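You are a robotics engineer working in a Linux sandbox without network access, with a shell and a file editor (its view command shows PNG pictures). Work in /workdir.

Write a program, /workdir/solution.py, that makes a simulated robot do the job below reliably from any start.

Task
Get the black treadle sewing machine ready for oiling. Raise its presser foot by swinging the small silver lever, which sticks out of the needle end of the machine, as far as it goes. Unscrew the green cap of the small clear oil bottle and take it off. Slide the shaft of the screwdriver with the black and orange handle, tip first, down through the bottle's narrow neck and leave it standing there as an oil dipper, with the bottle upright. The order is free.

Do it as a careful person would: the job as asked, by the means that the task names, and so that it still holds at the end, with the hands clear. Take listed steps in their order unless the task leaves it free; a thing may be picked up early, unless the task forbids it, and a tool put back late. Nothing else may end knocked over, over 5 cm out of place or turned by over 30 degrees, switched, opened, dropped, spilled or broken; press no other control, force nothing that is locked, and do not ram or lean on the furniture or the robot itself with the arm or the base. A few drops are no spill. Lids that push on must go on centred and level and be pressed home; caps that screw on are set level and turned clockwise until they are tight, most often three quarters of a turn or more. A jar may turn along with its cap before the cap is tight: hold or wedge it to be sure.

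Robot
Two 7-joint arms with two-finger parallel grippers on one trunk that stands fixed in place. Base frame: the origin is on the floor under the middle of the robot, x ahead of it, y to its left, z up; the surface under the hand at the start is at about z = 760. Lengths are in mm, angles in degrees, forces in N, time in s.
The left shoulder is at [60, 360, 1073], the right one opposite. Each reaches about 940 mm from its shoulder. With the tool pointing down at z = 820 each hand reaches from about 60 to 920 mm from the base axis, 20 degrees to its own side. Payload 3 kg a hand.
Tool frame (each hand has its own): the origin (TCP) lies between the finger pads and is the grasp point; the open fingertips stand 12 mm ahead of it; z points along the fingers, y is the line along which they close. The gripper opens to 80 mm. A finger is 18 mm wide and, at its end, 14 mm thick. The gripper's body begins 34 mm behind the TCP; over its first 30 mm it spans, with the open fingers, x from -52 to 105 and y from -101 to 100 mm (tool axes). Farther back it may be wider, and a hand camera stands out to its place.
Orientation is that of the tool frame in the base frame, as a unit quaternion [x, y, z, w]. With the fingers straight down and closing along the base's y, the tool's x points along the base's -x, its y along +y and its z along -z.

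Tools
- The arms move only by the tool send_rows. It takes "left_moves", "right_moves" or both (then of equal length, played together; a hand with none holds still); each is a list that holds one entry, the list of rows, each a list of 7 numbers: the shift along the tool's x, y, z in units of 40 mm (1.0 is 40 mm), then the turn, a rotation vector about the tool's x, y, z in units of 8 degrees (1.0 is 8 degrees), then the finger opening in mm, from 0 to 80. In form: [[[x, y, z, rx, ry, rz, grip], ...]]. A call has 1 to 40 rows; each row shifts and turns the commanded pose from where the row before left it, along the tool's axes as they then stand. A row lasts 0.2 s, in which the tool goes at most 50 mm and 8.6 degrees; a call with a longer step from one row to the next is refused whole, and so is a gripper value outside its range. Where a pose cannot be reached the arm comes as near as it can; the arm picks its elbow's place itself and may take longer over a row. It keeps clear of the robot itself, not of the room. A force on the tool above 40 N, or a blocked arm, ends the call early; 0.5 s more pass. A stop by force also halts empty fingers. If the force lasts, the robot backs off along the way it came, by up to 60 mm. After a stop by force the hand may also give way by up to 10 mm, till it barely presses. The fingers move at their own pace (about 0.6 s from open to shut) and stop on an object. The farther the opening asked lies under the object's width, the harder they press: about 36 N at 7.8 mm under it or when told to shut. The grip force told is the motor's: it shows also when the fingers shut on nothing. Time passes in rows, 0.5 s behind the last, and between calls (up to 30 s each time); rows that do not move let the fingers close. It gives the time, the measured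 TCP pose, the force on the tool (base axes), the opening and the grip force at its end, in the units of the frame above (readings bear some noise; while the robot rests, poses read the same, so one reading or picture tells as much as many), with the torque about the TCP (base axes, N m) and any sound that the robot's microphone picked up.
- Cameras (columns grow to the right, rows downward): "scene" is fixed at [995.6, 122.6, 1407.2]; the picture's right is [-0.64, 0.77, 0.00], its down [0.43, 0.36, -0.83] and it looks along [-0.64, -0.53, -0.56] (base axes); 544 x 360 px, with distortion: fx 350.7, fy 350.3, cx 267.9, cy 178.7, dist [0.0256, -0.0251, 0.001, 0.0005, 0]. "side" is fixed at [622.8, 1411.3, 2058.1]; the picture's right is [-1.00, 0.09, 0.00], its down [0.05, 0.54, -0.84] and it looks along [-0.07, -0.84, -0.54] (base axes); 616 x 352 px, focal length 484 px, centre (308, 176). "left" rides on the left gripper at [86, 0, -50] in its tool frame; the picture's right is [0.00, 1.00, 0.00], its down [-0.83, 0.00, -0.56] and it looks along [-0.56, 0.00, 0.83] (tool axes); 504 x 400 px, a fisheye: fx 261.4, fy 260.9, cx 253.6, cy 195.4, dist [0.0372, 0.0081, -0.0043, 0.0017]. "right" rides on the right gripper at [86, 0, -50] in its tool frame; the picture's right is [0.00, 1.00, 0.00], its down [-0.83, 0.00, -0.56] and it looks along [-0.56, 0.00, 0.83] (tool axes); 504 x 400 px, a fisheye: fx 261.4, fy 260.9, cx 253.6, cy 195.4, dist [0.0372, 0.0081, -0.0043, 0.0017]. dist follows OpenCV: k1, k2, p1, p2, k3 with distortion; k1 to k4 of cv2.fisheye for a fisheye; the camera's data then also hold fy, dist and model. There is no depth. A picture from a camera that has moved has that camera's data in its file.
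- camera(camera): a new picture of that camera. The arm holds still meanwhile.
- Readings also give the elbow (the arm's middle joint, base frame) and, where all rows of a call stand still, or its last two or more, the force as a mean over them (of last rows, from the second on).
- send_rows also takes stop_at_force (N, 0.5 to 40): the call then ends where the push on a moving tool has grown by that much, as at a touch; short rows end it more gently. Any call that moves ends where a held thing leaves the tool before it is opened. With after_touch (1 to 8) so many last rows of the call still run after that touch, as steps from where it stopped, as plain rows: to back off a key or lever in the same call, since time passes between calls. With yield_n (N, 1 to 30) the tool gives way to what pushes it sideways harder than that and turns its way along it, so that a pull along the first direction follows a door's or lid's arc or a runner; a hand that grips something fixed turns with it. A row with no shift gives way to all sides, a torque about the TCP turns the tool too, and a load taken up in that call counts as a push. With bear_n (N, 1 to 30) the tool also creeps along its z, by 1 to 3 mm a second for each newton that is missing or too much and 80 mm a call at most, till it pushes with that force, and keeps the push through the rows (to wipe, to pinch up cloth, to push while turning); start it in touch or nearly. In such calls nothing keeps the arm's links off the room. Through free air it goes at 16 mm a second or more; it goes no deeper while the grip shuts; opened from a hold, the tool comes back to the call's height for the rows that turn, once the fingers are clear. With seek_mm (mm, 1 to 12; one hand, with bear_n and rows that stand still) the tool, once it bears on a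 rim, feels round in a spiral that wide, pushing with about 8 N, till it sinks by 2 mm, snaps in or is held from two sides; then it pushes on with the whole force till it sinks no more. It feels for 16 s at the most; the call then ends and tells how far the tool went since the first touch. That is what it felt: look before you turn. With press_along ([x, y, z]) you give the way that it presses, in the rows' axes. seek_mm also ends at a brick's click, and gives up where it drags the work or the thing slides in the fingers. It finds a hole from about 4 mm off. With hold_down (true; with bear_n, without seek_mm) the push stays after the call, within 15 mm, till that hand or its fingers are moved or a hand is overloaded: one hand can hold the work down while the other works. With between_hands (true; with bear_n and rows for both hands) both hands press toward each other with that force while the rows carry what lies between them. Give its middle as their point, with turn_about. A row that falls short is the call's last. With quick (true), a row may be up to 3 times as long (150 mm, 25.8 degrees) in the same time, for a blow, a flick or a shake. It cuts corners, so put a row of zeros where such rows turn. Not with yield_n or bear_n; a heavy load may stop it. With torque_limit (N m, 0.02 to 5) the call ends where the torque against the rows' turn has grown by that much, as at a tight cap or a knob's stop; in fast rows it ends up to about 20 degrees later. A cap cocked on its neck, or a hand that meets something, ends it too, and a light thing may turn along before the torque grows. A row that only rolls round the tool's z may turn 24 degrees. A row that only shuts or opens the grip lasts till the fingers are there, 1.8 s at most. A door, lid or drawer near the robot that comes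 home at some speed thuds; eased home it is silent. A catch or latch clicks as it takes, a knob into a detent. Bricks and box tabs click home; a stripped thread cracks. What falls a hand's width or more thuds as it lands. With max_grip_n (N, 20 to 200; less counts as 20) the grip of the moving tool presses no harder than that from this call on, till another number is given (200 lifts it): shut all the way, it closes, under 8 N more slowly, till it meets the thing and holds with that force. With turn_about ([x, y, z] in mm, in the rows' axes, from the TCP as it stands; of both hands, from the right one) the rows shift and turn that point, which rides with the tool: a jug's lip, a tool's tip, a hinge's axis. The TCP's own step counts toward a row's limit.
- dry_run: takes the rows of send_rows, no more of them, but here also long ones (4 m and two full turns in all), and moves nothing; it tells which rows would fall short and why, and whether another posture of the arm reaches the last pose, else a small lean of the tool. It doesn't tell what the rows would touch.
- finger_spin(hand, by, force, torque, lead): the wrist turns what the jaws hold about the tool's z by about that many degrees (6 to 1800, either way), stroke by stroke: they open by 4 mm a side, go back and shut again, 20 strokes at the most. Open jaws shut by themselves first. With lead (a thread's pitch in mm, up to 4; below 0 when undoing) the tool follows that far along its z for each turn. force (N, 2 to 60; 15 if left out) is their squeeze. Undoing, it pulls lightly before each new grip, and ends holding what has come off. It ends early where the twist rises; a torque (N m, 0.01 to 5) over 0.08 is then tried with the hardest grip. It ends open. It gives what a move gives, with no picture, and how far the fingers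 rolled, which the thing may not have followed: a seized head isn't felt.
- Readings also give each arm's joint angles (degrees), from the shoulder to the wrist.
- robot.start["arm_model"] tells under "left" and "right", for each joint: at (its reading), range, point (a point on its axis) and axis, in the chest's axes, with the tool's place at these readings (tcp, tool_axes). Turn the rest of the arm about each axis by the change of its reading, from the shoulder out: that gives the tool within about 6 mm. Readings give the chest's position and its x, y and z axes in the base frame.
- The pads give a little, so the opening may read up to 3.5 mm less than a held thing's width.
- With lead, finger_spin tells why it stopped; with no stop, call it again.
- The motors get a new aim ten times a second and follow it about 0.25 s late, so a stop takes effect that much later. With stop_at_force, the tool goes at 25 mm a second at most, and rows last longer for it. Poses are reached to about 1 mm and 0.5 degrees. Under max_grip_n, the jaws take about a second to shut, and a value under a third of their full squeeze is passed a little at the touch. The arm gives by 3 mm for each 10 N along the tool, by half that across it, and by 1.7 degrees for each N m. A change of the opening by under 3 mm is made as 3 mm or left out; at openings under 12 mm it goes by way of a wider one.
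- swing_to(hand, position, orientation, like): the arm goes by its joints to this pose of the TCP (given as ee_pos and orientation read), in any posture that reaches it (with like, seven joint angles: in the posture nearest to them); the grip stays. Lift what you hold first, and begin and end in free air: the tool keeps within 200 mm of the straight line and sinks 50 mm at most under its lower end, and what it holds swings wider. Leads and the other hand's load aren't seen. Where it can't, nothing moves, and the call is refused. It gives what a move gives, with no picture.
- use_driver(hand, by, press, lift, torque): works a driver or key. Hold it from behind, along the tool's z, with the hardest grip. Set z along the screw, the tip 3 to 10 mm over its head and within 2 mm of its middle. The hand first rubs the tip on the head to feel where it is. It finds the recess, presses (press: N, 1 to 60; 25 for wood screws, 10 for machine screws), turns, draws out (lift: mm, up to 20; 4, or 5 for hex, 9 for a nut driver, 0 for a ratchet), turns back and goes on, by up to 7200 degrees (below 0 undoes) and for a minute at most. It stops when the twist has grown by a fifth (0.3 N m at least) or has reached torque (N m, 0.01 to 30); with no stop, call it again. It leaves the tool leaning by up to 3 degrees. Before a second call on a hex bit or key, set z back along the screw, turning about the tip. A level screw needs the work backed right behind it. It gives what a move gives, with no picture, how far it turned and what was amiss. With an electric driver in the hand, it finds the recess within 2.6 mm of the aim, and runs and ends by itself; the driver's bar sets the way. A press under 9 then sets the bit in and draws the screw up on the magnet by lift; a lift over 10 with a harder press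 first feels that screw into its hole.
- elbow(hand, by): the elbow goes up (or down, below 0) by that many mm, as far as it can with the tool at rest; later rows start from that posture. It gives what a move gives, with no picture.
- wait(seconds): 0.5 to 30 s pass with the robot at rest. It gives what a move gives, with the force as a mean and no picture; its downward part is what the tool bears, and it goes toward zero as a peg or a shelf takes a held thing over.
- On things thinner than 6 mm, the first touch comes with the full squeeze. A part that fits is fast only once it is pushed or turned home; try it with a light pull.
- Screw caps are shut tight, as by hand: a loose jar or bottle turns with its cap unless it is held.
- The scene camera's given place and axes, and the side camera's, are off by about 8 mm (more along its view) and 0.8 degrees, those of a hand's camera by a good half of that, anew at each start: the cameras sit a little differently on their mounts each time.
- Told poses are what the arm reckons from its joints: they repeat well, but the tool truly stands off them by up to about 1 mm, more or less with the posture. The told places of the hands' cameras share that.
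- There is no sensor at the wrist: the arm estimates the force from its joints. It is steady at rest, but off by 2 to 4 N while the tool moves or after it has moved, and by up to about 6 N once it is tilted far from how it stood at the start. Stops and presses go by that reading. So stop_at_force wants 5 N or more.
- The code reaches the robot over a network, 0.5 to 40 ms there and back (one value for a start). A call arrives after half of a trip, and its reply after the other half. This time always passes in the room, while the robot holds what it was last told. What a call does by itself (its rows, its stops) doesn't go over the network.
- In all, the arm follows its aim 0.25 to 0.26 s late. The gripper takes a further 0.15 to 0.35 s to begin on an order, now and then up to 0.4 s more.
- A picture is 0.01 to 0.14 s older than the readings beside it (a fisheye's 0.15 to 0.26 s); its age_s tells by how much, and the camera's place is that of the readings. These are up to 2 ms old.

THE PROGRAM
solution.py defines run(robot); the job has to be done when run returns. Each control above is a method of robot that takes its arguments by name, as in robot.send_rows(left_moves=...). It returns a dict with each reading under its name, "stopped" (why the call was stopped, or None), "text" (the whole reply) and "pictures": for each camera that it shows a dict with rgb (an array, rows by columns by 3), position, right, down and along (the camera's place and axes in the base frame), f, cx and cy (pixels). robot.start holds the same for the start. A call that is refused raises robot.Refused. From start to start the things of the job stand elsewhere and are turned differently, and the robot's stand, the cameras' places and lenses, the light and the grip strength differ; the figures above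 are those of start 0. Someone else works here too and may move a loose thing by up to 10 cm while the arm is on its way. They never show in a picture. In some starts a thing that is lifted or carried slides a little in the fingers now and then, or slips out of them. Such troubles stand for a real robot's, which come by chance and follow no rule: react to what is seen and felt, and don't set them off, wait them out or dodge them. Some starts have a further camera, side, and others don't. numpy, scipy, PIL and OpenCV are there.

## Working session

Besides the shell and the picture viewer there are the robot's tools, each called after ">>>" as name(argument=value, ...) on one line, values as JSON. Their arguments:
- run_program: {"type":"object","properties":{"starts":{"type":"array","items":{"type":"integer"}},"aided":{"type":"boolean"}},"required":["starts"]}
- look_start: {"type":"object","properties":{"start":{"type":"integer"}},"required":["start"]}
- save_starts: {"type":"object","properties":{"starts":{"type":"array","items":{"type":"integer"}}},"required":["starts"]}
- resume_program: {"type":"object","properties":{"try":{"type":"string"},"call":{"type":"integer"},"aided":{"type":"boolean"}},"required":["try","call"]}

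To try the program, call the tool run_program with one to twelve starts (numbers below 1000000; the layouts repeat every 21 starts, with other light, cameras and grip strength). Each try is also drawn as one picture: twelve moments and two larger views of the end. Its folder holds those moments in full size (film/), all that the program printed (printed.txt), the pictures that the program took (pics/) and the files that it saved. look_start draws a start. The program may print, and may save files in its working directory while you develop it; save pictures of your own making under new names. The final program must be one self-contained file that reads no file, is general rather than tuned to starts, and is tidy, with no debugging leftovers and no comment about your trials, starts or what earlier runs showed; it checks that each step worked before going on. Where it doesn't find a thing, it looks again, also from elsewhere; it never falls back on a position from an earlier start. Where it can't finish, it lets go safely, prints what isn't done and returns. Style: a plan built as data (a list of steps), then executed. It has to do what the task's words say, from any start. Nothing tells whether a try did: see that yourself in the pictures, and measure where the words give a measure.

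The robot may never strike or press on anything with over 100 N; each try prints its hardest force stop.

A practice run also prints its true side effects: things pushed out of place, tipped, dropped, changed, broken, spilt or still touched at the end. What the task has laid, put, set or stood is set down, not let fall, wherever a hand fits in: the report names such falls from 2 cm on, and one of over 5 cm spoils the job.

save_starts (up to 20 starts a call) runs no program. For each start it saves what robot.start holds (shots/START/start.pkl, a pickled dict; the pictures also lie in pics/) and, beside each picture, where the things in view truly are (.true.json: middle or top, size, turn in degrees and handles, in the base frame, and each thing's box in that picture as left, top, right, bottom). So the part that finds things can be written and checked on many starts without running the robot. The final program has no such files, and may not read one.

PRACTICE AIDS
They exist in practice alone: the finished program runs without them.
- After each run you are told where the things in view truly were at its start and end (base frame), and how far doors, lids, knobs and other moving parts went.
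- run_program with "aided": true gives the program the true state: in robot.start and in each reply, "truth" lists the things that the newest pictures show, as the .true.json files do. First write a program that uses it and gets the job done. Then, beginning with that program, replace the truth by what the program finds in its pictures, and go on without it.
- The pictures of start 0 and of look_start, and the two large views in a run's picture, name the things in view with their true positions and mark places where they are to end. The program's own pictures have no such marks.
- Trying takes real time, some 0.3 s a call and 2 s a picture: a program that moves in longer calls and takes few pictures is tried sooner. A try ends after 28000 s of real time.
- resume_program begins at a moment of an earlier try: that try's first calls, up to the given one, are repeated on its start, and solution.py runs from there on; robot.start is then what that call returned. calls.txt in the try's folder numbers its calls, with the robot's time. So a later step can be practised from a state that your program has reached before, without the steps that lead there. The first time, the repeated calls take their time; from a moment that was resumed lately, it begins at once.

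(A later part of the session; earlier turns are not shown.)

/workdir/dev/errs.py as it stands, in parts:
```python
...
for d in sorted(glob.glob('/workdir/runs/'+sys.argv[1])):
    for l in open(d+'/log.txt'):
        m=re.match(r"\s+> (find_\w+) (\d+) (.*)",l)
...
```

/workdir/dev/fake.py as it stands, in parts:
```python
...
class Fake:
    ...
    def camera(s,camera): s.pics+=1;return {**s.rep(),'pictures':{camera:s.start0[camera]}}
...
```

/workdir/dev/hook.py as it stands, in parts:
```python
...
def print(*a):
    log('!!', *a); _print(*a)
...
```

>>> run_program(starts=[70,71,72,73,74,77,78,84,85,90,96,97], aided=false)

```text
start 70: the program ran to its end; ended at 498 s after 314 calls; force stops 0; side effects: screwdriver on the floor; picture: runs/030_start70/film.png
truly, at the start (base frame, mm): treadle machine foot lever middle [815.0, -148.0, 885.0], turned to 0.0 degrees (shut 0.0, open 50.0); hair oil bottle middle [633.0, -295.0, 835.0], turned -53.0 degrees; cross screwdriver middle [670.0, 39.0, 775.0], turned 41.0 degrees; hair oil cap middle [633.0, -295.0, 908.0], turned -53.0 degrees; thread cop middle [609.0, -468.0, 921.0], turned -90.0 degrees; thread cop middle [654.0, -446.0, 921.0], turned -90.0 degrees; thread cop middle [650.0, -496.0, 921.0], turned -90.0 degrees; thread cop middle [610.0, -463.0, 876.0], turned -90.0 degrees; thread cop middle [658.0, -448.0, 876.0], turned -90.0 degrees; tall plastic jar middle [638.0, -470.0, 887.0], turned -90.0 degrees; thread cop middle [646.0, -498.0, 876.0], turned -90.0 degrees; thread cop middle [611.0, -459.0, 831.0], turned -90.0 degrees; thread cop middle [661.0, -452.0, 831.0], turned -90.0 degrees; thread cop middle [642.0, -498.0, 831.0], turned -90.0 degrees
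truly, at the end (base frame, mm): treadle machine foot lever middle [823.0, -148.0, 847.0], turned to 50.0 degrees (shut 0.0, open 50.0); hair oil bottle middle [631.0, -297.0, 835.0], turned -172.0 degrees; cross screwdriver middle [449.0, -280.0, 13.0], turned -172.0 degrees; thread cop middle [609.0, -468.0, 921.0], turned -90.0 degrees
truly, parts that move: treadle machine foot lever turns from 0 (shut) to 50 (open) degrees: 0 at the start, 0 to 50 on the way, 50 at the end; treadle machine needle bar slides from 0 (shut) to 28 (open) mm: 0 at the start, 0 to 0 on the way, 0 at the end; treadle machine presser foot slides from 0 (shut) to 12 (open) mm: 0 at the start, 0 to 11.5 on the way, 11.5 at the end; treadle machine stitch dial turns from 0 (shut) to 140 (open) degrees: 0 at the start, 0 to 0 on the way, 0 at the end; treadle machine hand wheel turns from 0 (shut) to 360 (open) degrees: 0 at the start, 0 to 0 on the way, 0 at the end
stand the screwdriver in the bottle: the screwdriver slipped out of the left hand
find the screwdriver: the screwdriver is not to be seen
find the screwdriver: the screwdriver is not to be seen
find the screwdriver: the screwdriver is not to be seen
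find the screwdriver: the screwdriver is not to be seen
find the screwdriver: the screwdriver is not to be seen
find the screwdriver: the screwdriver is not to be seen
Not done: find the screwdriver; pick up the screwdriver; stand the screwdriver in the bottle

start 71: the program ran to its end; ended at 213 s after 117 calls; force stops 0; side effects: none; picture: runs/030_start71/film.png
truly, at the start (base frame, mm): treadle machine foot lever middle [815.0, -148.0, 885.0], turned to 0.0 degrees (shut 0.0, open 50.0); hair oil bottle middle [612.0, -285.0, 835.0], turned -30.0 degrees; cross screwdriver middle [650.0, -29.0, 775.0], turned 109.0 degrees; hair oil cap middle [612.0, -285.0, 908.0], turned -30.0 degrees; thread cop middle [609.0, -468.0, 921.0], turned -90.0 degrees; thread cop middle [654.0, -446.0, 921.0], turned -90.0 degrees; thread cop middle [610.0, -463.0, 876.0], turned -90.0 degrees; thread cop middle [650.0, -496.0, 921.0], turned -90.0 degrees; tall plastic jar middle [638.0, -470.0, 887.0], turned -90.0 degrees; thread cop middle [658.0, -448.0, 876.0], turned -90.0 degrees; thread cop middle [646.0, -498.0, 876.0], turned -90.0 degrees; thread cop middle [611.0, -459.0, 831.0], turned -90.0 degrees; thread cop middle [661.0, -452.0, 831.0], turned -90.0 degrees; thread cop middle [642.0, -498.0, 831.0], turned -90.0 degrees; thread cop middle [613.0, -455.0, 786.0], turned -90.0 degrees
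truly, at the end (base frame, mm): treadle machine foot lever middle [823.0, -148.0, 847.0], turned to 50.0 degrees (shut 0.0, open 50.0); hair oil bottle middle [612.0, -285.0, 835.0], turned -30.0 degrees; cross screwdriver middle [606.0, -281.0, 910.0], turned 146.0 degrees; thread cop middle [609.0, -468.0, 921.0], turned -90.0 degrees; thread cop middle [650.0, -496.0, 921.0], turned -90.0 degrees; thread cop middle [654.0, -446.0, 921.0], turned -90.0 degrees; thread cop middle [610.0, -463.0, 876.0], turned -90.0 degrees
truly, parts that move: treadle machine foot lever turns from 0 (shut) to 50 (open) degrees: 0 at the start, 0 to 50 on the way, 50 at the end; treadle machine needle bar slides from 0 (shut) to 28 (open) mm: 0 at the start, 0 to 0 on the way, 0 at the end; treadle machine presser foot slides from 0 (shut) to 12 (open) mm: 0 at the start, 0 to 11.5 on the way, 11.5 at the end; treadle machine stitch dial turns from 0 (shut) to 140 (open) degrees: 0 at the start, 0 to 0 on the way, 0 at the end; treadle machine hand wheel turns from 0 (shut) to 360 (open) degrees: 0 at the start, 0 to 0 on the way, 0 at the end
The machine is ready for oiling.

start 72: the program ran to its end; ended at 254 s after 130 calls; force stops 0; side effects: none; picture: runs/030_start72/film.png
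truly, at the start (base frame, mm): treadle machine foot lever middle [894.0, 260.0, 885.0], turned to 0.0 degrees (shut 0.0, open 50.0); hair oil bottle middle [764.0, 96.0, 835.0], turned 32.0 degrees; cross screwdriver middle [793.0, 301.0, 775.0], turned 170.0 degrees; hair oil cap middle [764.0, 96.0, 908.0], turned 32.0 degrees
truly, at the end (base frame, mm): treadle machine foot lever middle [899.0, 265.0, 847.0], turned to 50.0 degrees (shut 0.0, open 50.0); hair oil bottle middle [764.0, 95.0, 835.0], turned 32.0 degrees; cross screwdriver middle [759.0, 98.0, 909.0], turned 159.0 degrees; yellow leggings middle [31.0, 837.0, 1415.0], its own corners [[-62.0, 776.0, 849.0], [184.0, 934.0, 931.0], [275.0, 998.0, 1507.0], [-231.0, 688.0, 1331.0]], 5% lying open
truly, parts that move: treadle machine foot lever turns from 0 (shut) to 50 (open) degrees: 0 at the start, 0 to 50 on the way, 50 at the end; treadle machine needle bar slides from 0 (shut) to 28 (open) mm: 0 at the start, 0 to 0 on the way, 0 at the end; treadle machine presser foot slides from 0 (shut) to 12 (open) mm: 0 at the start, 0 to 11.5 on the way, 11.5 at the end; treadle machine stitch dial turns from 0 (shut) to 140 (open) degrees: 0 at the start, 0 to 0 on the way, 0 at the end
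pick up the screwdriver: the screwdriver did not seem to be where it was
pick up the screwdriver: the screwdriver did not seem to be where it was
The machine is ready for oiling.

start 73: the program ran to its end; ended at 192 s after 114 calls; force stops 0; side effects: none; picture: runs/030_start73/film.png
truly, at the start (base frame, mm): treadle machine foot lever middle [815.0, -148.0, 885.0], turned to 0.0 degrees (shut 0.0, open 50.0); hair oil bottle middle [689.0, -144.0, 835.0], turned -111.0 degrees; cross screwdriver middle [647.0, 19.0, 775.0], turned -114.0 degrees; thread cop middle [609.0, -468.0, 921.0], turned -90.0 degrees; thread cop middle [654.0, -446.0, 921.0], turned -90.0 degrees; thread cop middle [651.0, -496.0, 921.0], turned -90.0 degrees; thread cop middle [610.0, -463.0, 876.0], turned -90.0 degrees; thread cop middle [658.0, -448.0, 876.0], turned -90.0 degrees; tall plastic jar middle [638.0, -470.0, 887.0], turned -90.0 degrees; thread cop middle [647.0, -497.0, 876.0], turned -90.0 degrees; thread cop middle [611.0, -459.0, 831.0], turned -90.0 degrees; hair oil cap middle [689.0, -144.0, 908.0], turned -111.0 degrees; thread cop middle [661.0, -452.0, 831.0], turned -90.0 degrees; thread cop middle [642.0, -498.0, 831.0], turned -90.0 degrees; thread cop middle [613.0, -455.0, 786.0], turned -90.0 degrees; thread cop middle [663.0, -455.0, 786.0], turned -90.0 degrees
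truly, at the end (base frame, mm): treadle machine foot lever middle [823.0, -148.0, 847.0], turned to 50.0 degrees (shut 0.0, open 50.0); hair oil bottle middle [689.0, -144.0, 835.0], turned -110.0 degrees; cross screwdriver middle [685.0, -144.0, 909.0], turned 179.0 degrees; thread cop middle [609.0, -468.0, 921.0], turned -90.0 degrees; thread cop middle [651.0, -496.0, 921.0], turned -90.0 degrees; thread cop middle [610.0, -463.0, 876.0], turned -90.0 degrees; thread cop middle [647.0, -497.0, 876.0], turned -90.0 degrees; thread cop middle [654.0, -446.0, 921.0], turned -90.0 degrees; tall plastic jar middle [638.0, -470.0, 887.0], turned -90.0 degrees; thread cop middle [611.0, -459.0, 831.0], turned -90.0 degrees; thread cop middle [642.0, -498.0, 831.0], turned -90.0 degrees
truly, parts that move: treadle machine foot lever turns from 0 (shut) to 50 (open) degrees: 0 at the start, 0 to 50 on the way, 50 at the end; treadle machine needle bar slides from 0 (shut) to 28 (open) mm: 0 at the start, 0 to 0 on the way, 0 at the end; treadle machine presser foot slides from 0 (shut) to 12 (open) mm: 0 at the start, 0 to 11.5 on the way, 11.5 at the end; treadle machine stitch dial turns from 0 (shut) to 140 (open) degrees: 0 at the start, 0 to 0 on the way, 0 at the end; treadle machine hand wheel turns from 0 (shut) to 360 (open) degrees: 0 at the start, 0 to 0 on the way, 0 at the end
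The machine is ready for oiling.

start 74: the program ran to its end; ended at 267 s after 155 calls; force stops 0; side effects: none; picture: runs/030_start74/film.png
truly, at the start (base frame, mm): treadle machine foot lever middle [815.0, -148.0, 885.0], turned to 0.0 degrees (shut 0.0, open 50.0); hair oil bottle middle [637.0, -327.0, 835.0], turned -124.0 degrees; cross screwdriver middle [640.0, -31.0, 775.0], turned 68.0 degrees; thread cop middle [609.0, -468.0, 921.0], turned -90.0 degrees; hair oil cap middle [637.0, -327.0, 908.0], turned -124.0 degrees; thread cop middle [654.0, -446.0, 921.0], turned -90.0 degrees; thread cop middle [651.0, -496.0, 921.0], turned -90.0 degrees; thread cop middle [610.0, -463.0, 876.0], turned -90.0 degrees; thread cop middle [658.0, -448.0, 876.0], turned -90.0 degrees; tall plastic jar middle [638.0, -470.0, 887.0], turned -90.0 degrees; thread cop middle [647.0, -497.0, 876.0], turned -90.0 degrees; thread cop middle [611.0, -459.0, 831.0], turned -90.0 degrees; thread cop middle [661.0, -452.0, 831.0], turned -90.0 degrees; thread cop middle [642.0, -498.0, 831.0], turned -90.0 degrees
truly, at the end (base frame, mm): treadle machine foot lever middle [823.0, -148.0, 847.0], turned to 50.0 degrees (shut 0.0, open 50.0); hair oil bottle middle [642.0, -328.0, 835.0], turned -125.0 degrees; cross screwdriver middle [636.0, -325.0, 909.0], turned 155.0 degrees; yellow leggings middle [614.0, 870.0, 1415.0], its own corners [[505.0, 893.0, 849.0], [790.0, 830.0, 931.0], [900.0, 811.0, 1507.0], [323.0, 950.0, 1331.0]], 5% lying open; thread cop middle [609.0, -468.0, 921.0], turned -90.0 degrees; thread cop middle [651.0, -496.0, 921.0], turned -90.0 degrees; thread cop middle [654.0, -446.0, 921.0], turned -90.0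 degrees; thread cop middle [610.0, -463.0, 876.0], turned -90.0 degrees
truly, parts that move: treadle machine foot lever turns from 0 (shut) to 50 (open) degrees: 0 at the start, 0 to 50 on the way, 50 at the end; treadle machine needle bar slides from 0 (shut) to 28 (open) mm: 0 at the start, 0 to 0 on the way, 0 at the end; treadle machine presser foot slides from 0 (shut) to 12 (open) mm: 0 at the start, 0 to 11.5 on the way, 11.5 at the end; treadle machine stitch dial turns from 0 (shut) to 140 (open) degrees: 0 at the start, 0 to 0 on the way, 0 at the end; treadle machine hand wheel turns from 0 (shut) to 360 (open) degrees: 0 at the start, 0 to 0 on the way, 0 at the end
The machine is ready for oiling.

start 77: the program ran to its end; ended at 211 s after 117 calls; force stops 0; side effects: none; picture: runs/030_start77/film.png
truly, at the start (base frame, mm): treadle machine foot lever middle [815.0, -148.0, 885.0], turned to 0.0 degrees (shut 0.0, open 50.0); hair oil bottle middle [596.0, -302.0, 835.0], turned 119.0 degrees; cross screwdriver middle [715.0, 55.0, 775.0], turned 2.0 degrees; hair oil cap middle [596.0, -302.0, 908.0], turned 119.0 degrees; thread cop middle [609.0, -468.0, 921.0], turned -90.0 degrees; thread cop middle [654.0, -446.0, 921.0], turned -90.0 degrees; thread cop middle [650.0, -496.0, 921.0], turned -90.0 degrees; thread cop middle [610.0, -463.0, 876.0], turned -90.0 degrees; thread cop middle [658.0, -448.0, 876.0], turned -90.0 degrees; tall plastic jar middle [638.0, -470.0, 887.0], turned -90.0 degrees; thread cop middle [646.0, -498.0, 876.0], turned -90.0 degrees; thread cop middle [611.0, -459.0, 831.0], turned -90.0 degrees; thread cop middle [661.0, -452.0, 831.0], turned -90.0 degrees; thread cop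 middle [642.0, -498.0, 831.0], turned -90.0 degrees; thread cop middle [613.0, -455.0, 786.0], turned -90.0 degrees; thread cop middle [663.0, -455.0, 786.0], turned -90.0 degrees
truly, at the end (base frame, mm): treadle machine foot lever middle [823.0, -148.0, 847.0], turned to 50.0 degrees (shut 0.0, open 50.0); hair oil bottle middle [596.0, -301.0, 835.0], turned 118.0 degrees; cross screwdriver middle [593.0, -299.0, 909.0], turned 152.0 degrees; thread cop middle [609.0, -468.0, 921.0], turned -90.0 degrees
truly, parts that move: treadle machine foot lever turns from 0 (shut) to 50 (open) degrees: 0 at the start, 0 to 50 on the way, 50 at the end; treadle machine needle bar slides from 0 (shut) to 28 (open) mm: 0 at the start, 0 to 0 on the way, 0 at the end; treadle machine presser foot slides from 0 (shut) to 12 (open) mm: 0 at the start, 0 to 11.5 on the way, 11.5 at the end; treadle machine stitch dial turns from 0 (shut) to 140 (open) degrees: 0 at the start, 0 to 0 on the way, 0 at the end; treadle machine hand wheel turns from 0 (shut) to 360 (open) degrees: 0 at the start, 0 to 0 on the way, 0 at the end
The machine is ready for oiling.

start 78: the program ran to its end; ended at 187 s after 109 calls; force stops 0; side effects: none; picture: runs/030_start78/film.png
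truly, at the start (base frame, mm): treadle machine foot lever middle [765.0, 102.0, 885.0], turned to 0.0 degrees (shut 0.0, open 50.0); hair oil bottle middle [582.0, -56.0, 835.0], turned -176.0 degrees; cross screwdriver middle [679.0, 310.0, 775.0], turned 12.0 degrees; thread cop middle [604.0, -196.0, 921.0], turned -90.0 degrees; thread cop middle [559.0, -218.0, 921.0], turned -90.0 degrees; thread cop middle [601.0, -246.0, 921.0], turned -90.0 degrees; hair oil cap middle [582.0, -56.0, 908.0], turned -176.0 degrees; thread cop middle [608.0, -198.0, 876.0], turned -90.0 degrees; thread cop middle [560.0, -213.0, 876.0], turned -90.0 degrees; thread cop middle [597.0, -247.0, 876.0], turned -90.0 degrees; tall plastic jar middle [588.0, -220.0, 887.0], turned -90.0 degrees; treadle machine hand wheel middle [795.0, -251.0, 919.0], turned to 0.0 degrees (shut 0.0, open 360.0); thread cop middle [611.0, -202.0, 831.0], turned -90.0 degrees; thread cop middle [561.0, -209.0, 831.0], turned -90.0 degrees; treadle machine stitch dial middle [752.0, -175.0, 839.0], turned to 0.0 degrees (shut 0.0, open 140.0); thread cop middle [592.0, -248.0, 831.0], turned -90.0 degrees
truly, at the end (base frame, mm): treadle machine foot lever middle [773.0, 102.0, 847.0], turned to 50.0 degrees (shut 0.0, open 50.0); hair oil bottle middle [581.0, -55.0, 835.0], turned -173.0 degrees; cross screwdriver middle [581.0, -50.0, 909.0], turned 82.0 degrees
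truly, parts that move: treadle machine foot lever turns from 0 (shut) to 50 (open) degrees: 0 at the start, 0 to 50 on the way, 50 at the end; treadle machine hand wheel turns from 0 (shut) to 360 (open) degrees: 0 at the start, 0 to 0 on the way, 0 at the end; treadle machine stitch dial turns from 0 (shut) to 140 (open) degrees: 0 at the start, 0 to 0 on the way, 0 at the end; treadle machine needle bar slides from 0 (shut) to 28 (open) mm: 0 at the start, 0 to 0 on the way, 0 at the end; treadle machine presser foot slides from 0 (shut) to 12 (open) mm: 0 at the start, 0 to 11.5 on the way, 11.5 at the end
The machine is ready for oiling.

start 84: the program ran to its end; ended at 213 s after 126 calls; force stops 0; side effects: none; picture: runs/030_start84/film.png
truly, at the start (base frame, mm): treadle machine foot lever middle [613.0, -469.0, 885.0], turned to 0.0 degrees (shut 0.0, open 50.0); hair oil bottle middle [477.0, -400.0, 835.0], turned 34.0 degrees; cross screwdriver middle [692.0, -293.0, 775.0], turned 79.0 degrees; thread cop middle [289.0, -566.0, 921.0], turned -135.0 degrees; thread cop middle [251.0, -598.0, 921.0], turned -135.0 degrees; thread cop middle [242.0, -549.0, 921.0], turned -135.0 degrees; treadle machine hand wheel middle [385.0, -740.0, 919.0], turned to 0.0 degrees (shut 0.0, open 360.0); thread cop middle [290.0, -570.0, 876.0], turned -135.0 degrees; hair oil cap middle [477.0, -400.0, 908.0], turned 34.0 degrees; thread cop middle [247.0, -597.0, 876.0], turned -135.0 degrees; thread cop middle [245.0, -547.0, 876.0], turned -135.0 degrees; tall plastic jar middle [261.0, -571.0, 887.0], turned -135.0 degrees; treadle machine stitch dial middle [408.0, -656.0, 839.0], turned to 0.0 degrees (shut 0.0, open 140.0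); thread cop middle [289.0, -574.0, 831.0], turned -135.0 degrees; treadle machine needle bar middle [597.0, -506.0, 881.0], slid to 0.0 (shut 0.0, open 28.0); thread cop middle [249.0, -544.0, 831.0], turned -135.0 degrees
truly, at the end (base frame, mm): treadle machine foot lever middle [618.0, -474.0, 847.0], turned to 50.0 degrees (shut 0.0, open 50.0); hair oil bottle middle [477.0, -400.0, 835.0], turned 38.0 degrees; cross screwdriver middle [479.0, -394.0, 909.0], turned 72.0 degrees; thread cop middle [251.0, -598.0, 921.0], turned -135.0 degrees; thread cop middle [242.0, -549.0, 921.0], turned -135.0 degrees; thread cop middle [289.0, -566.0, 921.0], turned -135.0 degrees; thread cop middle [247.0, -597.0, 876.0], turned -135.0 degrees; thread cop middle [245.0, -547.0, 876.0], turned -135.0 degrees; tall plastic jar middle [261.0, -571.0, 887.0], turned -135.0 degrees; thread cop middle [290.0, -570.0, 876.0], turned -135.0 degrees; thread cop middle [243.0, -594.0, 831.0], turned -135.0 degrees; treadle machine hand wheel middle [385.0, -740.0, 919.0], turned to 0.0 degrees (shut 0.0, open 360.0); thread cop middle [249.0, -544.0, 831.0], turned -135.0 degrees; thread cop middle [289.0, -574.0, 831.0], turned -135.0 degrees
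truly, parts that move: treadle machine foot lever turns from 0 (shut) to 50 (open) degrees: 0 at the start, 0 to 50 on the way, 50 at the end; treadle machine hand wheel turns from 0 (shut) to 360 (open) degrees: 0 at the start, 0 to 0 on the way, 0 at the end; treadle machine stitch dial turns from 0 (shut) to 140 (open) degrees: 0 at the start, 0 to 0 on the way, 0 at the end; treadle machine needle bar slides from 0 (shut) to 28 (open) mm: 0 at the start, 0 to 0 on the way, 0 at the end; treadle machine presser foot slides from 0 (shut) to 12 (open) mm: 0 at the start, 0 to 11.5 on the way, 11.5 at the end
The machine is ready for oiling.

start 85: the program ran to its end; ended at 245 s after 159 calls; force stops 0; side effects: none; picture: runs/030_start85/film.png
truly, at the start (base frame, mm): treadle machine foot lever middle [858.0, 224.0, 885.0], turned to 0.0 degrees (shut 0.0, open 50.0); hair oil bottle middle [733.0, 175.0, 835.0], turned -73.0 degrees; cross screwdriver middle [665.0, 276.0, 775.0], turned -163.0 degrees; hair oil cap middle [733.0, 175.0, 908.0], turned -73.0 degrees; red sash middle [431.0, 382.0, 727.0], its own corners [[353.0, 379.0, 605.0], [469.0, 262.0, 761.0], [562.0, 329.0, 762.0], [435.0, 456.0, 627.0]], 54% lying open; tied bundle middle [613.0, 496.0, 798.0], turned -45.0 degrees
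truly, at the end (base frame, mm): treadle machine foot lever middle [863.0, 229.0, 847.0], turned to 50.0 degrees (shut 0.0, open 50.0); hair oil bottle middle [733.0, 174.0, 835.0], turned -72.0 degrees; cross screwdriver middle [727.0, 178.0, 909.0], turned 148.0 degrees
truly, parts that move: treadle machine foot lever turns from 0 (shut) to 50 (open) degrees: 0 at the start, 0 to 50 on the way, 50 at the end; treadle machine needle bar slides from 0 (shut) to 28 (open) mm: 0 at the start, 0 to 0 on the way, 0 at the end; treadle machine presser foot slides from 0 (shut) to 12 (open) mm: 0 at the start, 0 to 11.5 on the way, 11.5 at the end; treadle machine stitch dial turns from 0 (shut) to 140 (open) degrees: 0 at the start, 0 to 0 on the way, 0 at the end; treadle machine hand wheel turns from 0 (shut) to 360 (open) degrees: 0 at the start, 0 to 0 on the way, 0 at the end
pick up the screwdriver: the screwdriver did not seem to be where it was
stand the screwdriver in the bottle: the screwdriver slipped out of the left hand
The machine is ready for oiling.

start 90: the program ran to its end; ended at 284 s after 156 calls; force stops 0; side effects: none; picture: runs/030_start90/film.png
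truly, at the start (base frame, mm): treadle machine foot lever middle [815.0, -248.0, 885.0], turned to 0.0 degrees (shut 0.0, open 50.0); hair oil bottle middle [682.0, -416.0, 835.0], turned -112.0 degrees; cross screwdriver middle [731.0, -113.0, 775.0], turned -149.0 degrees; thread cop middle [609.0, -568.0, 921.0], turned -90.0 degrees; thread cop middle [654.0, -546.0, 921.0], turned -90.0 degrees; thread cop middle [651.0, -596.0, 921.0], turned -90.0 degrees; thread cop middle [610.0, -563.0, 876.0], turned -90.0 degrees; hair oil cap middle [682.0, -416.0, 908.0], turned -112.0 degrees; thread cop middle [658.0, -548.0, 876.0], turned -90.0 degrees; tall plastic jar middle [638.0, -570.0, 887.0], turned -90.0 degrees; thread cop middle [647.0, -597.0, 876.0], turned -90.0 degrees; thread cop middle [611.0, -559.0, 831.0], turned -90.0 degrees; thread cop middle [661.0, -552.0, 831.0], turned -90.0 degrees; thread cop middle [642.0, -598.0, 831.0], turned -90.0 degrees; treadle machine needle bar middle [830.0, -285.0, 881.0], slid to 0.0 (shut 0.0, open 28.0)
truly, at the end (base frame, mm): treadle machine foot lever middle [823.0, -248.0, 847.0], turned to 50.0 degrees (shut 0.0, open 50.0); hair oil bottle middle [685.0, -422.0, 835.0], turned -111.0 degrees; cross screwdriver middle [681.0, -419.0, 909.0], turned 146.0 degrees; yellow leggings middle [614.0, 770.0, 1415.0], its own corners [[505.0, 793.0, 849.0], [790.0, 730.0, 931.0], [900.0, 711.0, 1507.0], [323.0, 850.0, 1331.0]], 5% lying open; thread cop middle [609.0, -568.0, 921.0], turned -90.0 degrees; thread cop middle [651.0, -596.0, 921.0], turned -90.0 degrees; thread cop middle [610.0, -563.0, 876.0], turned -90.0 degrees; thread cop middle [654.0, -546.0, 921.0], turned -90.0 degrees
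truly, parts that move: treadle machine foot lever turns from 0 (shut) to 50 (open) degrees: 0 at the start, 0 to 50 on the way, 50 at the end; treadle machine needle bar slides from 0 (shut) to 28 (open) mm: 0 at the start, 0 to 0 on the way, 0 at the end; treadle machine stitch dial turns from 0 (shut) to 140 (open) degrees: 0 at the start, 0 to 0 on the way, 0 at the end; treadle machine presser foot slides from 0 (shut) to 12 (open) mm: 0 at the start, 0 to 11.5 on the way, 11.5 at the end; treadle machine hand wheel turns from 0 (shut) to 360 (open) degrees: 0 at the start, 0 to 0 on the way, 0 at the end
The machine is ready for oiling.

start 96: the program ran to its end; ended at 205 s after 120 calls; force stops 0; side effects: none; picture: runs/030_start96/film.png
truly, at the start (base frame, mm): treadle machine foot lever middle [684.0, -399.0, 885.0], turned to 0.0 degrees (shut 0.0, open 50.0); hair oil bottle middle [515.0, -361.0, 835.0], turned -22.0 degrees; cross screwdriver middle [720.0, -283.0, 775.0], turned 73.0 degrees; thread cop middle [360.0, -495.0, 921.0], turned -135.0 degrees; thread cop middle [322.0, -528.0, 921.0], turned -135.0 degrees; thread cop middle [312.0, -478.0, 921.0], turned -135.0 degrees; treadle machine hand wheel middle [455.0, -669.0, 919.0], turned to 0.0 degrees (shut 0.0, open 360.0); thread cop middle [360.0, -499.0, 876.0], turned -135.0 degrees; thread cop middle [318.0, -526.0, 876.0], turned -135.0 degrees; tall plastic jar middle [331.0, -500.0, 887.0], turned -135.0 degrees; thread cop middle [316.0, -476.0, 876.0], turned -135.0 degrees; hair oil cap middle [515.0, -361.0, 908.0], turned -22.0 degrees; treadle machine stitch dial middle [479.0, -585.0, 839.0], turned to 0.0 degrees (shut 0.0, open 140.0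); thread cop middle [360.0, -504.0, 831.0], turned -135.0 degrees; thread cop middle [314.0, -524.0, 831.0], turned -135.0 degrees; thread cop middle [320.0, -474.0, 831.0], turned -135.0 degrees
truly, at the end (base frame, mm): treadle machine foot lever middle [689.0, -404.0, 847.0], turned to 50.0 degrees (shut 0.0, open 50.0); hair oil bottle middle [514.0, -361.0, 835.0], turned -22.0 degrees; cross screwdriver middle [513.0, -353.0, 910.0], turned 90.0 degrees; thread cop middle [322.0, -528.0, 921.0], turned -135.0 degrees; thread cop middle [312.0, -478.0, 921.0], turned -135.0 degrees; thread cop middle [360.0, -495.0, 921.0], turned -135.0 degrees; thread cop middle [318.0, -526.0, 876.0], turned -135.0 degrees; treadle machine hand wheel middle [455.0, -669.0, 919.0], turned to 0.0 degrees (shut 0.0, open 360.0); thread cop middle [316.0, -476.0, 876.0], turned -135.0 degrees; tall plastic jar middle [331.0, -500.0, 887.0], turned -135.0 degrees; thread cop middle [360.0, -499.0, 876.0], turned -135.0 degrees; thread cop middle [314.0, -524.0, 831.0], turned -135.0 degrees; thread cop middle [360.0, -504.0, 831.0], turned -135.0 degrees; thread cop middle [320.0, -474.0, 831.0], turned -135.0 degrees
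truly, parts that move: treadle machine foot lever turns from 0 (shut) to 50 (open) degrees: 0 at the start, 0 to 50 on the way, 50 at the end; treadle machine hand wheel turns from 0 (shut) to 360 (open) degrees: 0 at the start, 0 to 0 on the way, 0 at the end; treadle machine stitch dial turns from 0 (shut) to 140 (open) degrees: 0 at the start, 0 to 0 on the way, 0 at the end; treadle machine needle bar slides from 0 (shut) to 28 (open) mm: 0 at the start, 0 to 0 on the way, 0 at the end; treadle machine presser foot slides from 0 (shut) to 12 (open) mm: 0 at the start, 0 to 11.5 on the way, 11.5 at the end
The machine is ready for oiling.

start 97: the program ran to its end; ended at 235 s after 124 calls; force stops 0; side effects: none; picture: runs/030_start97/film.png
truly, at the start (base frame, mm): treadle machine foot lever middle [815.0, -148.0, 885.0], turned to 0.0 degrees (shut 0.0, open 50.0); hair oil bottle middle [653.0, -80.0, 835.0], turned -148.0 degrees; cross screwdriver middle [774.0, -29.0, 775.0], turned 91.0 degrees; hair oil cap middle [653.0, -80.0, 908.0], turned -149.0 degrees; thread cop middle [609.0, -468.0, 921.0], turned -90.0 degrees; thread cop middle [654.0, -446.0, 921.0], turned -90.0 degrees; thread cop middle [610.0, -463.0, 876.0], turned -90.0 degrees; thread cop middle [651.0, -496.0, 921.0], turned -90.0 degrees; thread cop middle [658.0, -448.0, 876.0], turned -90.0 degrees; tall plastic jar middle [638.0, -470.0, 887.0], turned -90.0 degrees; thread cop middle [611.0, -459.0, 831.0], turned -90.0 degrees; thread cop middle [647.0, -497.0, 876.0], turned -90.0 degrees; thread cop middle [661.0, -452.0, 831.0], turned -90.0 degrees; treadle machine needle bar middle [830.0, -185.0, 881.0], slid to 0.0 (shut 0.0, open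 28.0); thread cop middle [642.0, -498.0, 831.0], turned -90.0 degrees; thread cop middle [613.0, -455.0, 786.0], turned -90.0 degrees
truly, at the end (base frame, mm): treadle machine foot lever middle [823.0, -148.0, 847.0], turned to 50.0 degrees (shut 0.0, open 50.0); hair oil bottle middle [653.0, -81.0, 835.0], turned -147.0 degrees; cross screwdriver middle [652.0, -78.0, 909.0], turned 108.0 degrees; thread cop middle [609.0, -468.0, 921.0], turned -90.0 degrees; thread cop middle [651.0, -496.0, 921.0], turned -90.0 degrees; thread cop middle [654.0, -446.0, 921.0], turned -90.0 degrees; thread cop middle [610.0, -463.0, 876.0], turned -90.0 degrees
truly, parts that move: treadle machine foot lever turns from 0 (shut) to 50 (open) degrees: 0 at the start, 0 to 50 on the way, 50 at the end; treadle machine needle bar slides from 0 (shut) to 28 (open) mm: 0 at the start, 0 to 0 on the way, 0 at the end; treadle machine presser foot slides from 0 (shut) to 12 (open) mm: 0 at the start, 0 to 11.5 on the way, 11.5 at the end; treadle machine stitch dial turns from 0 (shut) to 140 (open) degrees: 0 at the start, 0 to 0 on the way, 0 at the end; treadle machine hand wheel turns from 0 (shut) to 360 (open) degrees: 0 at the start, 0 to 0 on the way, 0 at the end
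The machine is ready for oiling.
```

View /workdir/runs/030_start70/film.png

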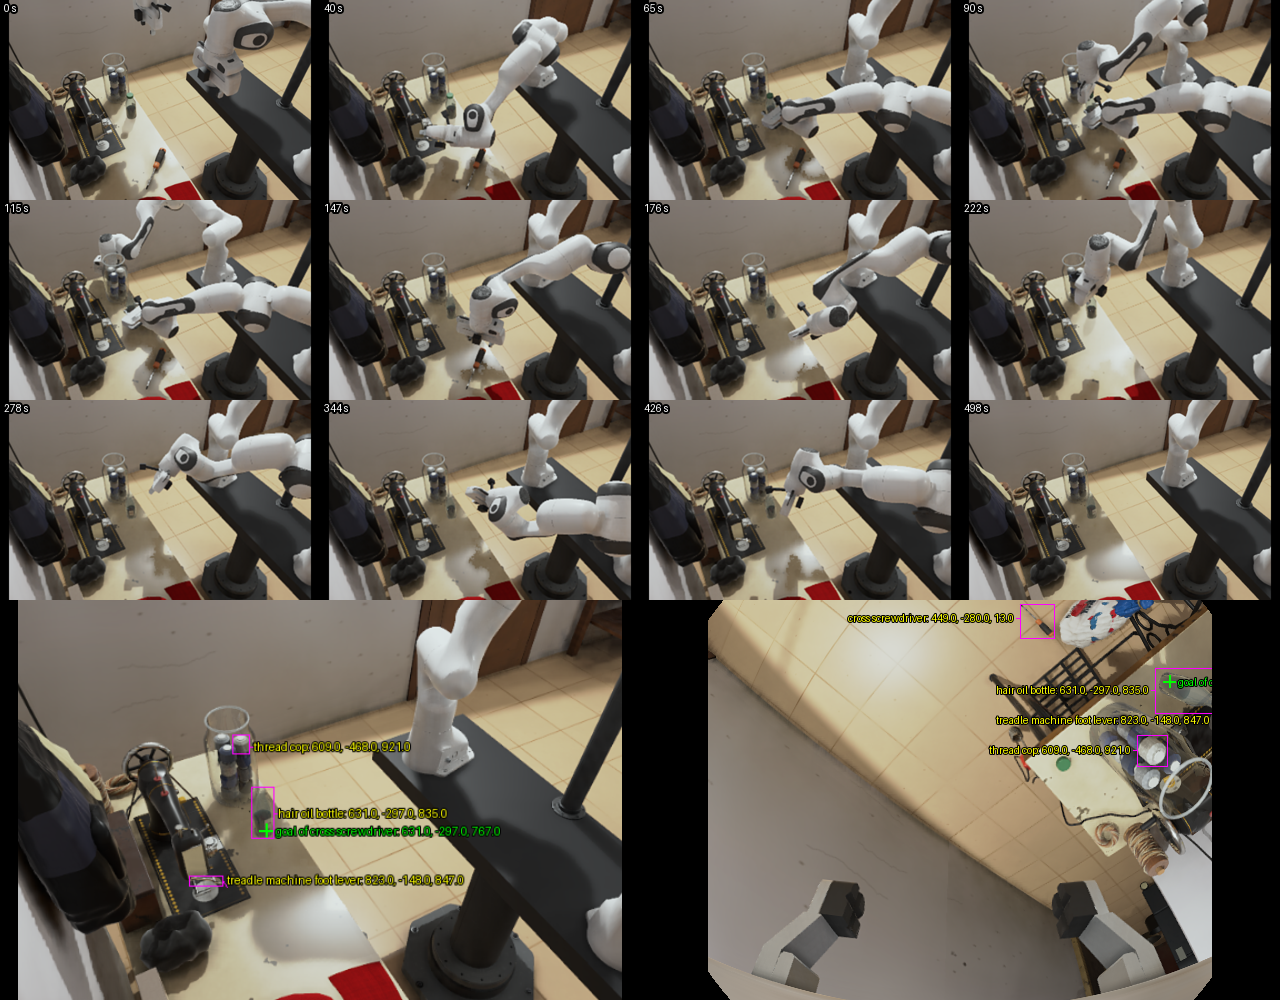

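```bash
cd /workdir; sed -n '76,104p' runs/030_start70/calls.txt | awk '{printf "%s:%s:%s ", $1,$2,substr($4,1,4)}' | fold -w 200; echo; for f in runs/0*/log.txt; do grep -B3 -H 'slipped out' $f | grep -v 'truth\|travel\|== \|  > ' | grep -B1 'slipped' | cut -c6-190 | sed 's/\/log.txt//; s/the held thing left the tool.*the/LEFT/' ; done | grep -v '^$' | paste - - | cut -c1-230 | head -50
```

```text
76:140.0:wait 77:140.0:came 78:141.1:wait 79:141.1:came 80:147.1:swin 81:148.1:wait 82:148.1:came 83:149.7:send 84:150.7:wait 85:150.8:came 86:152.7:send 87:154.5:send 88:155.5:wait 89:155.6:came 90:1
56.9:send 91:167.2:send 92:171.4:swin 93:172.4:wait 94:172.5:came 95:176.3:swin 96:177.8:swin 97:178.8:wait 98:178.8:came 99:182.5:swin 100:184.2:swin 101:185.9:swin 102:187.6:swin 103:189.3:swin 104:
190.3:wait 
016_start4-79 147.0 R1769 l send_ 5  [ 665.6 -118.6  824.8] w 22.8 F [ 0.5 -1.1 -0.9]  stopped in row 5 (left hand): LEFT 	016_start4:!! pick up the screwdriver: the screwdriver slipped out of the left hand
017_start11-114 203.8 R1454 r send_ 5  [616.6 -91.3 825.5] w 22.8 F [-0.1  0.1 -0.9]  stopped in row 5 (right hand): LEFT 	017_start11:!! pick up the screwdriver: the screwdriver slipped out of the right hand
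017_start14-79 146.8 R1063 l send_ 5  [658.7  53.7 824.2] w 0.0 F [-1.2 -2.1 -1.2]  stopped in row 5 (left hand): LEFT  	017_start14:!! pick up the screwdriver: the screwdriver slipped out of the left hand
017_start9-77 137.6 R946 l send_ 5  [802.8 299.3 822.8] w 0.0 F [ 1.3  0.7 -4.5]  stopped in row 5 (left hand): LEFT  	017_start9:!! pick up the screwdriver: the screwdriver slipped out of the left hand
019_start15-69 125.7 R847 l send_ 31  [620.1 298.2 927.3] w 0.0 F [-0.6 -2.  -0.9]  stopped in row 7 (left hand): LEFT  	019_start15:!! stand the screwdriver in the bottle: the screwdriver slipped out of the left hand
021_start31-86 146.0 R926 l send_ 23  [ 664.8   58.7 1069.5] w 0.0 F [ 0.1 -1.6  2.7]  stopped in row 14 (left hand): LEFT	021_start31:!! stand the screwdriver in the bottle: the screwdriver slipped out of the left hand
022_start36-88 148.5 R1278 l send_ 29  [603.8 224.4 874.6] w 0.0 F [-0.8 -0.3 -1.1]  stopped in row 4 (left hand): LEFT  	022_start36:!! stand the screwdriver in the bottle: the screwdriver slipped out of the left hand
022_start39-81 143.2 R1259 l send_ 32  [ 691.5 -172.6 1094.2] w 0.0 F [0.6 0.8 1.1]  stopped in row 29 (left hand): LEFT h	022_start39:!! stand the screwdriver in the bottle: the screwdriver slipped out of the left hand
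022_start54-90 151.9 R1269 r send_ 22  [ 709.9 -315.8 1008.7] w 0.0 F [ 0.  -0.1 -0.3]  stopped in row 10 (right hand): LEFT commanded pose is now t	022_start54:!! stand the screwdriver in the bottle: the screwdriver slipped out o
024_start49-88 150.3 R1360 l send_ 4  [625.7  -1.2 816.2] w 0.0 F [ 0.1  1.3 -1.2]  stopped in row 4 (left hand): LEFT  	024_start49:!! pick up the screwdriver: the screwdriver slipped out of the left hand
024_start53-135 221.2 R1956 r send_ 27  [618.  -88.1 928.3] w 0.0 F [ 1.   0.9 -1.6]  stopped in row 7 (right hand): LEFT 	024_start53:!! stand the screwdriver in the bottle: the screwdriver slipped out of the right hand
024_start75-91 152.3 R1246 r send_ 4  [ 710.5 -313.8  814.4] w 0.0 F [-1.5  1.1 -2.1]  stopped in row 4 (right hand): LEFT	024_start75:!! pick up the screwdriver: the screwdriver slipped out of the right hand
024_start75-117 181.5 R1461 r send_ 4  [ 710.8 -317.3  814.7] w 0.0 F [-1.2  1.6 -2.6]  stopped in row 4 (right hand): LEFT commanded pose is now th	024_start75:!! pick up the screwdriver: the screwdriver slipped out of the right 
024_start76-143 261.1 R2358 l send_ 18  [757.  -40.3 819.1] w 0.0 F [ 1.1  0.2 -1.6]  stopped in row 1 (left hand): LEFT  	024_start76:!! stand the screwdriver in the bottle: the screwdriver slipped out of the left hand
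024_start76-167 288.6 R2629 l send_ 17  [733.3 -52.4 819.8] w 0.0 F [ 0.4 -0.3  0.8]  stopped in row 1 (left hand): LEFT  	024_start76:!! stand the screwdriver in the bottle: the screwdriver slipped out of the left hand
```

```bash
cd /workdir; cat > solution.py <<'E'
def run(robot):
    print("\n".join(l for l in robot.start.get("text").split("\n") if not l.startswith(("chest","right"))))
    robot.camera(camera="scene")
    robot.camera(camera="left")
E
```

```text
(no output)
```

>>> resume_program(try="030_start70", call=91, aided=false)

```text
start 70: the program ran to its end; ended at 167 s after 2 calls; force stops 0; side effects: screwdriver on the floor; picture: runs/031_start70/film.png
truly, at the start (base frame, mm): treadle machine foot lever middle [815.0, -148.0, 885.0], turned to 0.0 degrees (shut 0.0, open 50.0); hair oil bottle middle [633.0, -295.0, 835.0], turned -53.0 degrees; cross screwdriver middle [670.0, 39.0, 775.0], turned 41.0 degrees; hair oil cap middle [633.0, -295.0, 908.0], turned -53.0 degrees; thread cop middle [609.0, -468.0, 921.0], turned -90.0 degrees; thread cop middle [654.0, -446.0, 921.0], turned -90.0 degrees; thread cop middle [650.0, -496.0, 921.0], turned -90.0 degrees; thread cop middle [610.0, -463.0, 876.0], turned -90.0 degrees; thread cop middle [658.0, -448.0, 876.0], turned -90.0 degrees; tall plastic jar middle [638.0, -470.0, 887.0], turned -90.0 degrees; thread cop middle [646.0, -498.0, 876.0], turned -90.0 degrees; thread cop middle [611.0, -459.0, 831.0], turned -90.0 degrees; thread cop middle [661.0, -452.0, 831.0], turned -90.0 degrees; thread cop middle [642.0, -498.0, 831.0], turned -90.0 degrees
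truly, at the end (base frame, mm): treadle machine foot lever middle [823.0, -148.0, 847.0], turned to 50.0 degrees (shut 0.0, open 50.0); hair oil bottle middle [635.0, -294.0, 836.0], turned -53.0 degrees; cross screwdriver middle [533.0, -274.0, 781.0], turned 50.0 degrees; thread cop middle [654.0, -446.0, 921.0], turned -90.0 degrees; treadle machine needle bar middle [830.0, -185.0, 881.0], slid to 0.0 (shut 0.0, open 28.0); thread cop middle [609.0, -468.0, 921.0], turned -90.0 degrees; thread cop middle [658.0, -448.0, 876.0], turned -90.0 degrees; thread cop middle [650.0, -496.0, 921.0], turned -90.0 degrees; thread cop middle [610.0, -463.0, 876.0], turned -90.0 degrees; tall plastic jar middle [638.0, -470.0, 887.0], turned -90.0 degrees; thread cop middle [661.0, -452.0, 831.0], turned -90.0 degrees; thread cop middle [646.0, -498.0, 876.0], turned -90.0 degrees; thread cop middle [611.0, -459.0, 831.0], turned -90.0 degrees; bobbin middle [770.0, -315.0, 771.0], turned -90.0 degrees; treadle machine stitch dial middle [802.0, -425.0, 839.0], turned to 0.0 degrees (shut 0.0, open 140.0); treadle machine presser foot middle [845.0, -185.0, 787.0], slid to 11.5 (shut 0.0, open 12.0)
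truly, parts that move: treadle machine foot lever turns from 0 (shut) to 50 (open) degrees: 0 at the start, 0 to 50 on the way, 50 at the end; treadle machine needle bar slides from 0 (shut) to 28 (open) mm: 0 at the start, 0 to 0 on the way, 0 at the end; treadle machine presser foot slides from 0 (shut) to 12 (open) mm: 0 at the start, 0 to 11.5 on the way, 11.5 at the end; treadle machine stitch dial turns from 0 (shut) to 140 (open) degrees: 0 at the start, 0 to 0 on the way, 0 at the end; treadle machine hand wheel turns from 0 (shut) to 360 (open) degrees: 0 at the start, 0 to 0 on the way, 0 at the end
clock: 167.2
left_ee_pos: [629.8, -214.8, 1094.3]
left_orientation: [0.518, -0.515, 0.483, 0.483]
left_wrist_force: [-0.8, -0.6, -3.5]
left_torque: [-0.2, -0.25, -0.03]
left_width: 0.0
left_grasp_force: 30.5
left_joint angles: [54.1, 36.9, -23.3, 86.8, 116.9, 64.8, 58.3]
left_elbow: [233.2, 176.0, 1279.9]
left joints allow a turn about the tool's z of: [290.0, -60.0]
heard: thud
stopped in row 23 (left hand): the held thing left the tool; the commanded pose is now the measured one
```

>>> resume_program(try="025_start57", call=149, aided=false)

```text
start 57: the program ran to its end; ended at 211 s after 2 calls; force stops 0; side effects: screwdriver on the floor; picture: runs/032_start57/film.png
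truly, at the start (base frame, mm): treadle machine foot lever middle [765.0, 102.0, 885.0], turned to 0.0 degrees (shut 0.0, open 50.0); hair oil bottle middle [582.0, -56.0, 835.0], turned -176.0 degrees; cross screwdriver middle [679.0, 310.0, 775.0], turned 12.0 degrees; thread cop middle [559.0, -218.0, 921.0], turned -90.0 degrees; thread cop middle [604.0, -196.0, 921.0], turned -90.0 degrees; thread cop middle [601.0, -246.0, 921.0], turned -90.0 degrees; thread cop middle [560.0, -213.0, 876.0], turned -90.0 degrees; thread cop middle [597.0, -247.0, 876.0], turned -90.0 degrees; thread cop middle [608.0, -198.0, 876.0], turned -90.0 degrees; hair oil cap middle [582.0, -56.0, 908.0], turned -176.0 degrees; tall plastic jar middle [588.0, -220.0, 887.0], turned -90.0 degrees; thread cop middle [561.0, -209.0, 831.0], turned -90.0 degrees; thread cop middle [592.0, -248.0, 831.0], turned -90.0 degrees; thread cop middle [611.0, -202.0, 831.0], turned -90.0 degrees; treadle machine hand wheel middle [795.0, -251.0, 919.0], turned to 0.0 degrees (shut 0.0, open 360.0); thread cop middle [563.0, -205.0, 786.0], turned -90.0 degrees
truly, at the end (base frame, mm): treadle machine foot lever middle [773.0, 102.0, 847.0], turned to 50.0 degrees (shut 0.0, open 50.0); hair oil bottle middle [582.0, -56.0, 835.0], turned -177.0 degrees; cross screwdriver middle [523.0, -85.0, 818.0], turned 53.0 degrees; thread cop middle [604.0, -196.0, 921.0], turned -90.0 degrees; thread cop middle [559.0, -218.0, 921.0], turned -90.0 degrees; thread cop middle [608.0, -198.0, 876.0], turned -90.0 degrees; thread cop middle [601.0, -246.0, 921.0], turned -90.0 degrees; thread cop middle [560.0, -213.0, 876.0], turned -90.0 degrees; tall plastic jar middle [588.0, -220.0, 887.0],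 turned -90.0 degrees; thread cop middle [611.0, -202.0, 831.0], turned -90.0 degrees; thread cop middle [597.0, -247.0, 876.0], turned -90.0 degrees; thread cop middle [561.0, -209.0, 831.0], turned -90.0 degrees; bobbin middle [720.0, -65.0, 771.0], turned -90.0 degrees; treadle machine stitch dial middle [752.0, -175.0, 839.0], turned to 0.0 degrees (shut 0.0, open 140.0); thread cop middle [592.0, -248.0, 831.0], turned -90.0 degrees; treadle machine presser foot middle [795.0, 65.0, 787.0], slid to 11.5 (shut 0.0, open 12.0)
truly, parts that move: treadle machine foot lever turns from 0 (shut) to 50 (open) degrees: 0 at the start, 0 to 50 on the way, 50 at the end; treadle machine hand wheel turns from 0 (shut) to 360 (open) degrees: 0 at the start, 0 to 0 on the way, 0 at the end; treadle machine needle bar slides from 0 (shut) to 28 (open) mm: 0 at the start, 0 to 0 on the way, 0 at the end; treadle machine presser foot slides from 0 (shut) to 12 (open) mm: 0 at the start, 0 to 11.5 on the way, 11.5 at the end; treadle machine stitch dial turns from 0 (shut) to 140 (open) degrees: 0 at the start, 0 to 0 on the way, 0 at the end
clock: 211.1
left_ee_pos: [587.7, 12.6, 1082.4]
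left_orientation: [-0.515, 0.519, -0.481, -0.483]
left_wrist_force: [0.5, -1.5, -4.7]
left_torque: [-0.31, -0.23, -0.39]
left_width: 0.0
left_grasp_force: 31.1
left_joint angles: [-1.1, 13.8, 19.7, 120.3, 96.2, 71.2, 45.5]
left_elbow: [211.0, 334.9, 1361.1]
left joints allow a turn about the tool's z of: [250.0, -70.0]
heard: thud
stopped in row 29 (left hand): the held thing left the tool; the commanded pose is now the measured one
```

```bash
cd /workdir; cp dev/final_candidate_2.py solution.py
```

```text
(no output)
```

```bash
cd /workdir; cmp solution.py runs/030_start97/solution.py && echo same; grep -n 'open(\|pickle\|truth\|imwrite\|TODO' solution.py | grep -v 'def \|find_open\|shows_open' ; python3 - <<'E'
from PIL import Image, ImageDraw
import glob
ns=[71,72,73,74,77,78,84,85,90,96,97,70]
ims=[Image.open(sorted(glob.glob(f'runs/030_start{n}/film/*.png'))[-1]).convert('RGB') for n in ns]
w,h=ims[0].size;print(w,h)
W=Image.new('RGB',(544*3,360*4))
for i,(n,im) in enumerate(zip(ns,ims)):
    im=im.resize((544,360));ImageDraw.Draw(im).text((5,20),f'start {n}',fill='yellow');W.paste(im,((i%3)*544,(i//3)*360))
W.save('dev/ends.png')
E
```

```text
same
640 400
```

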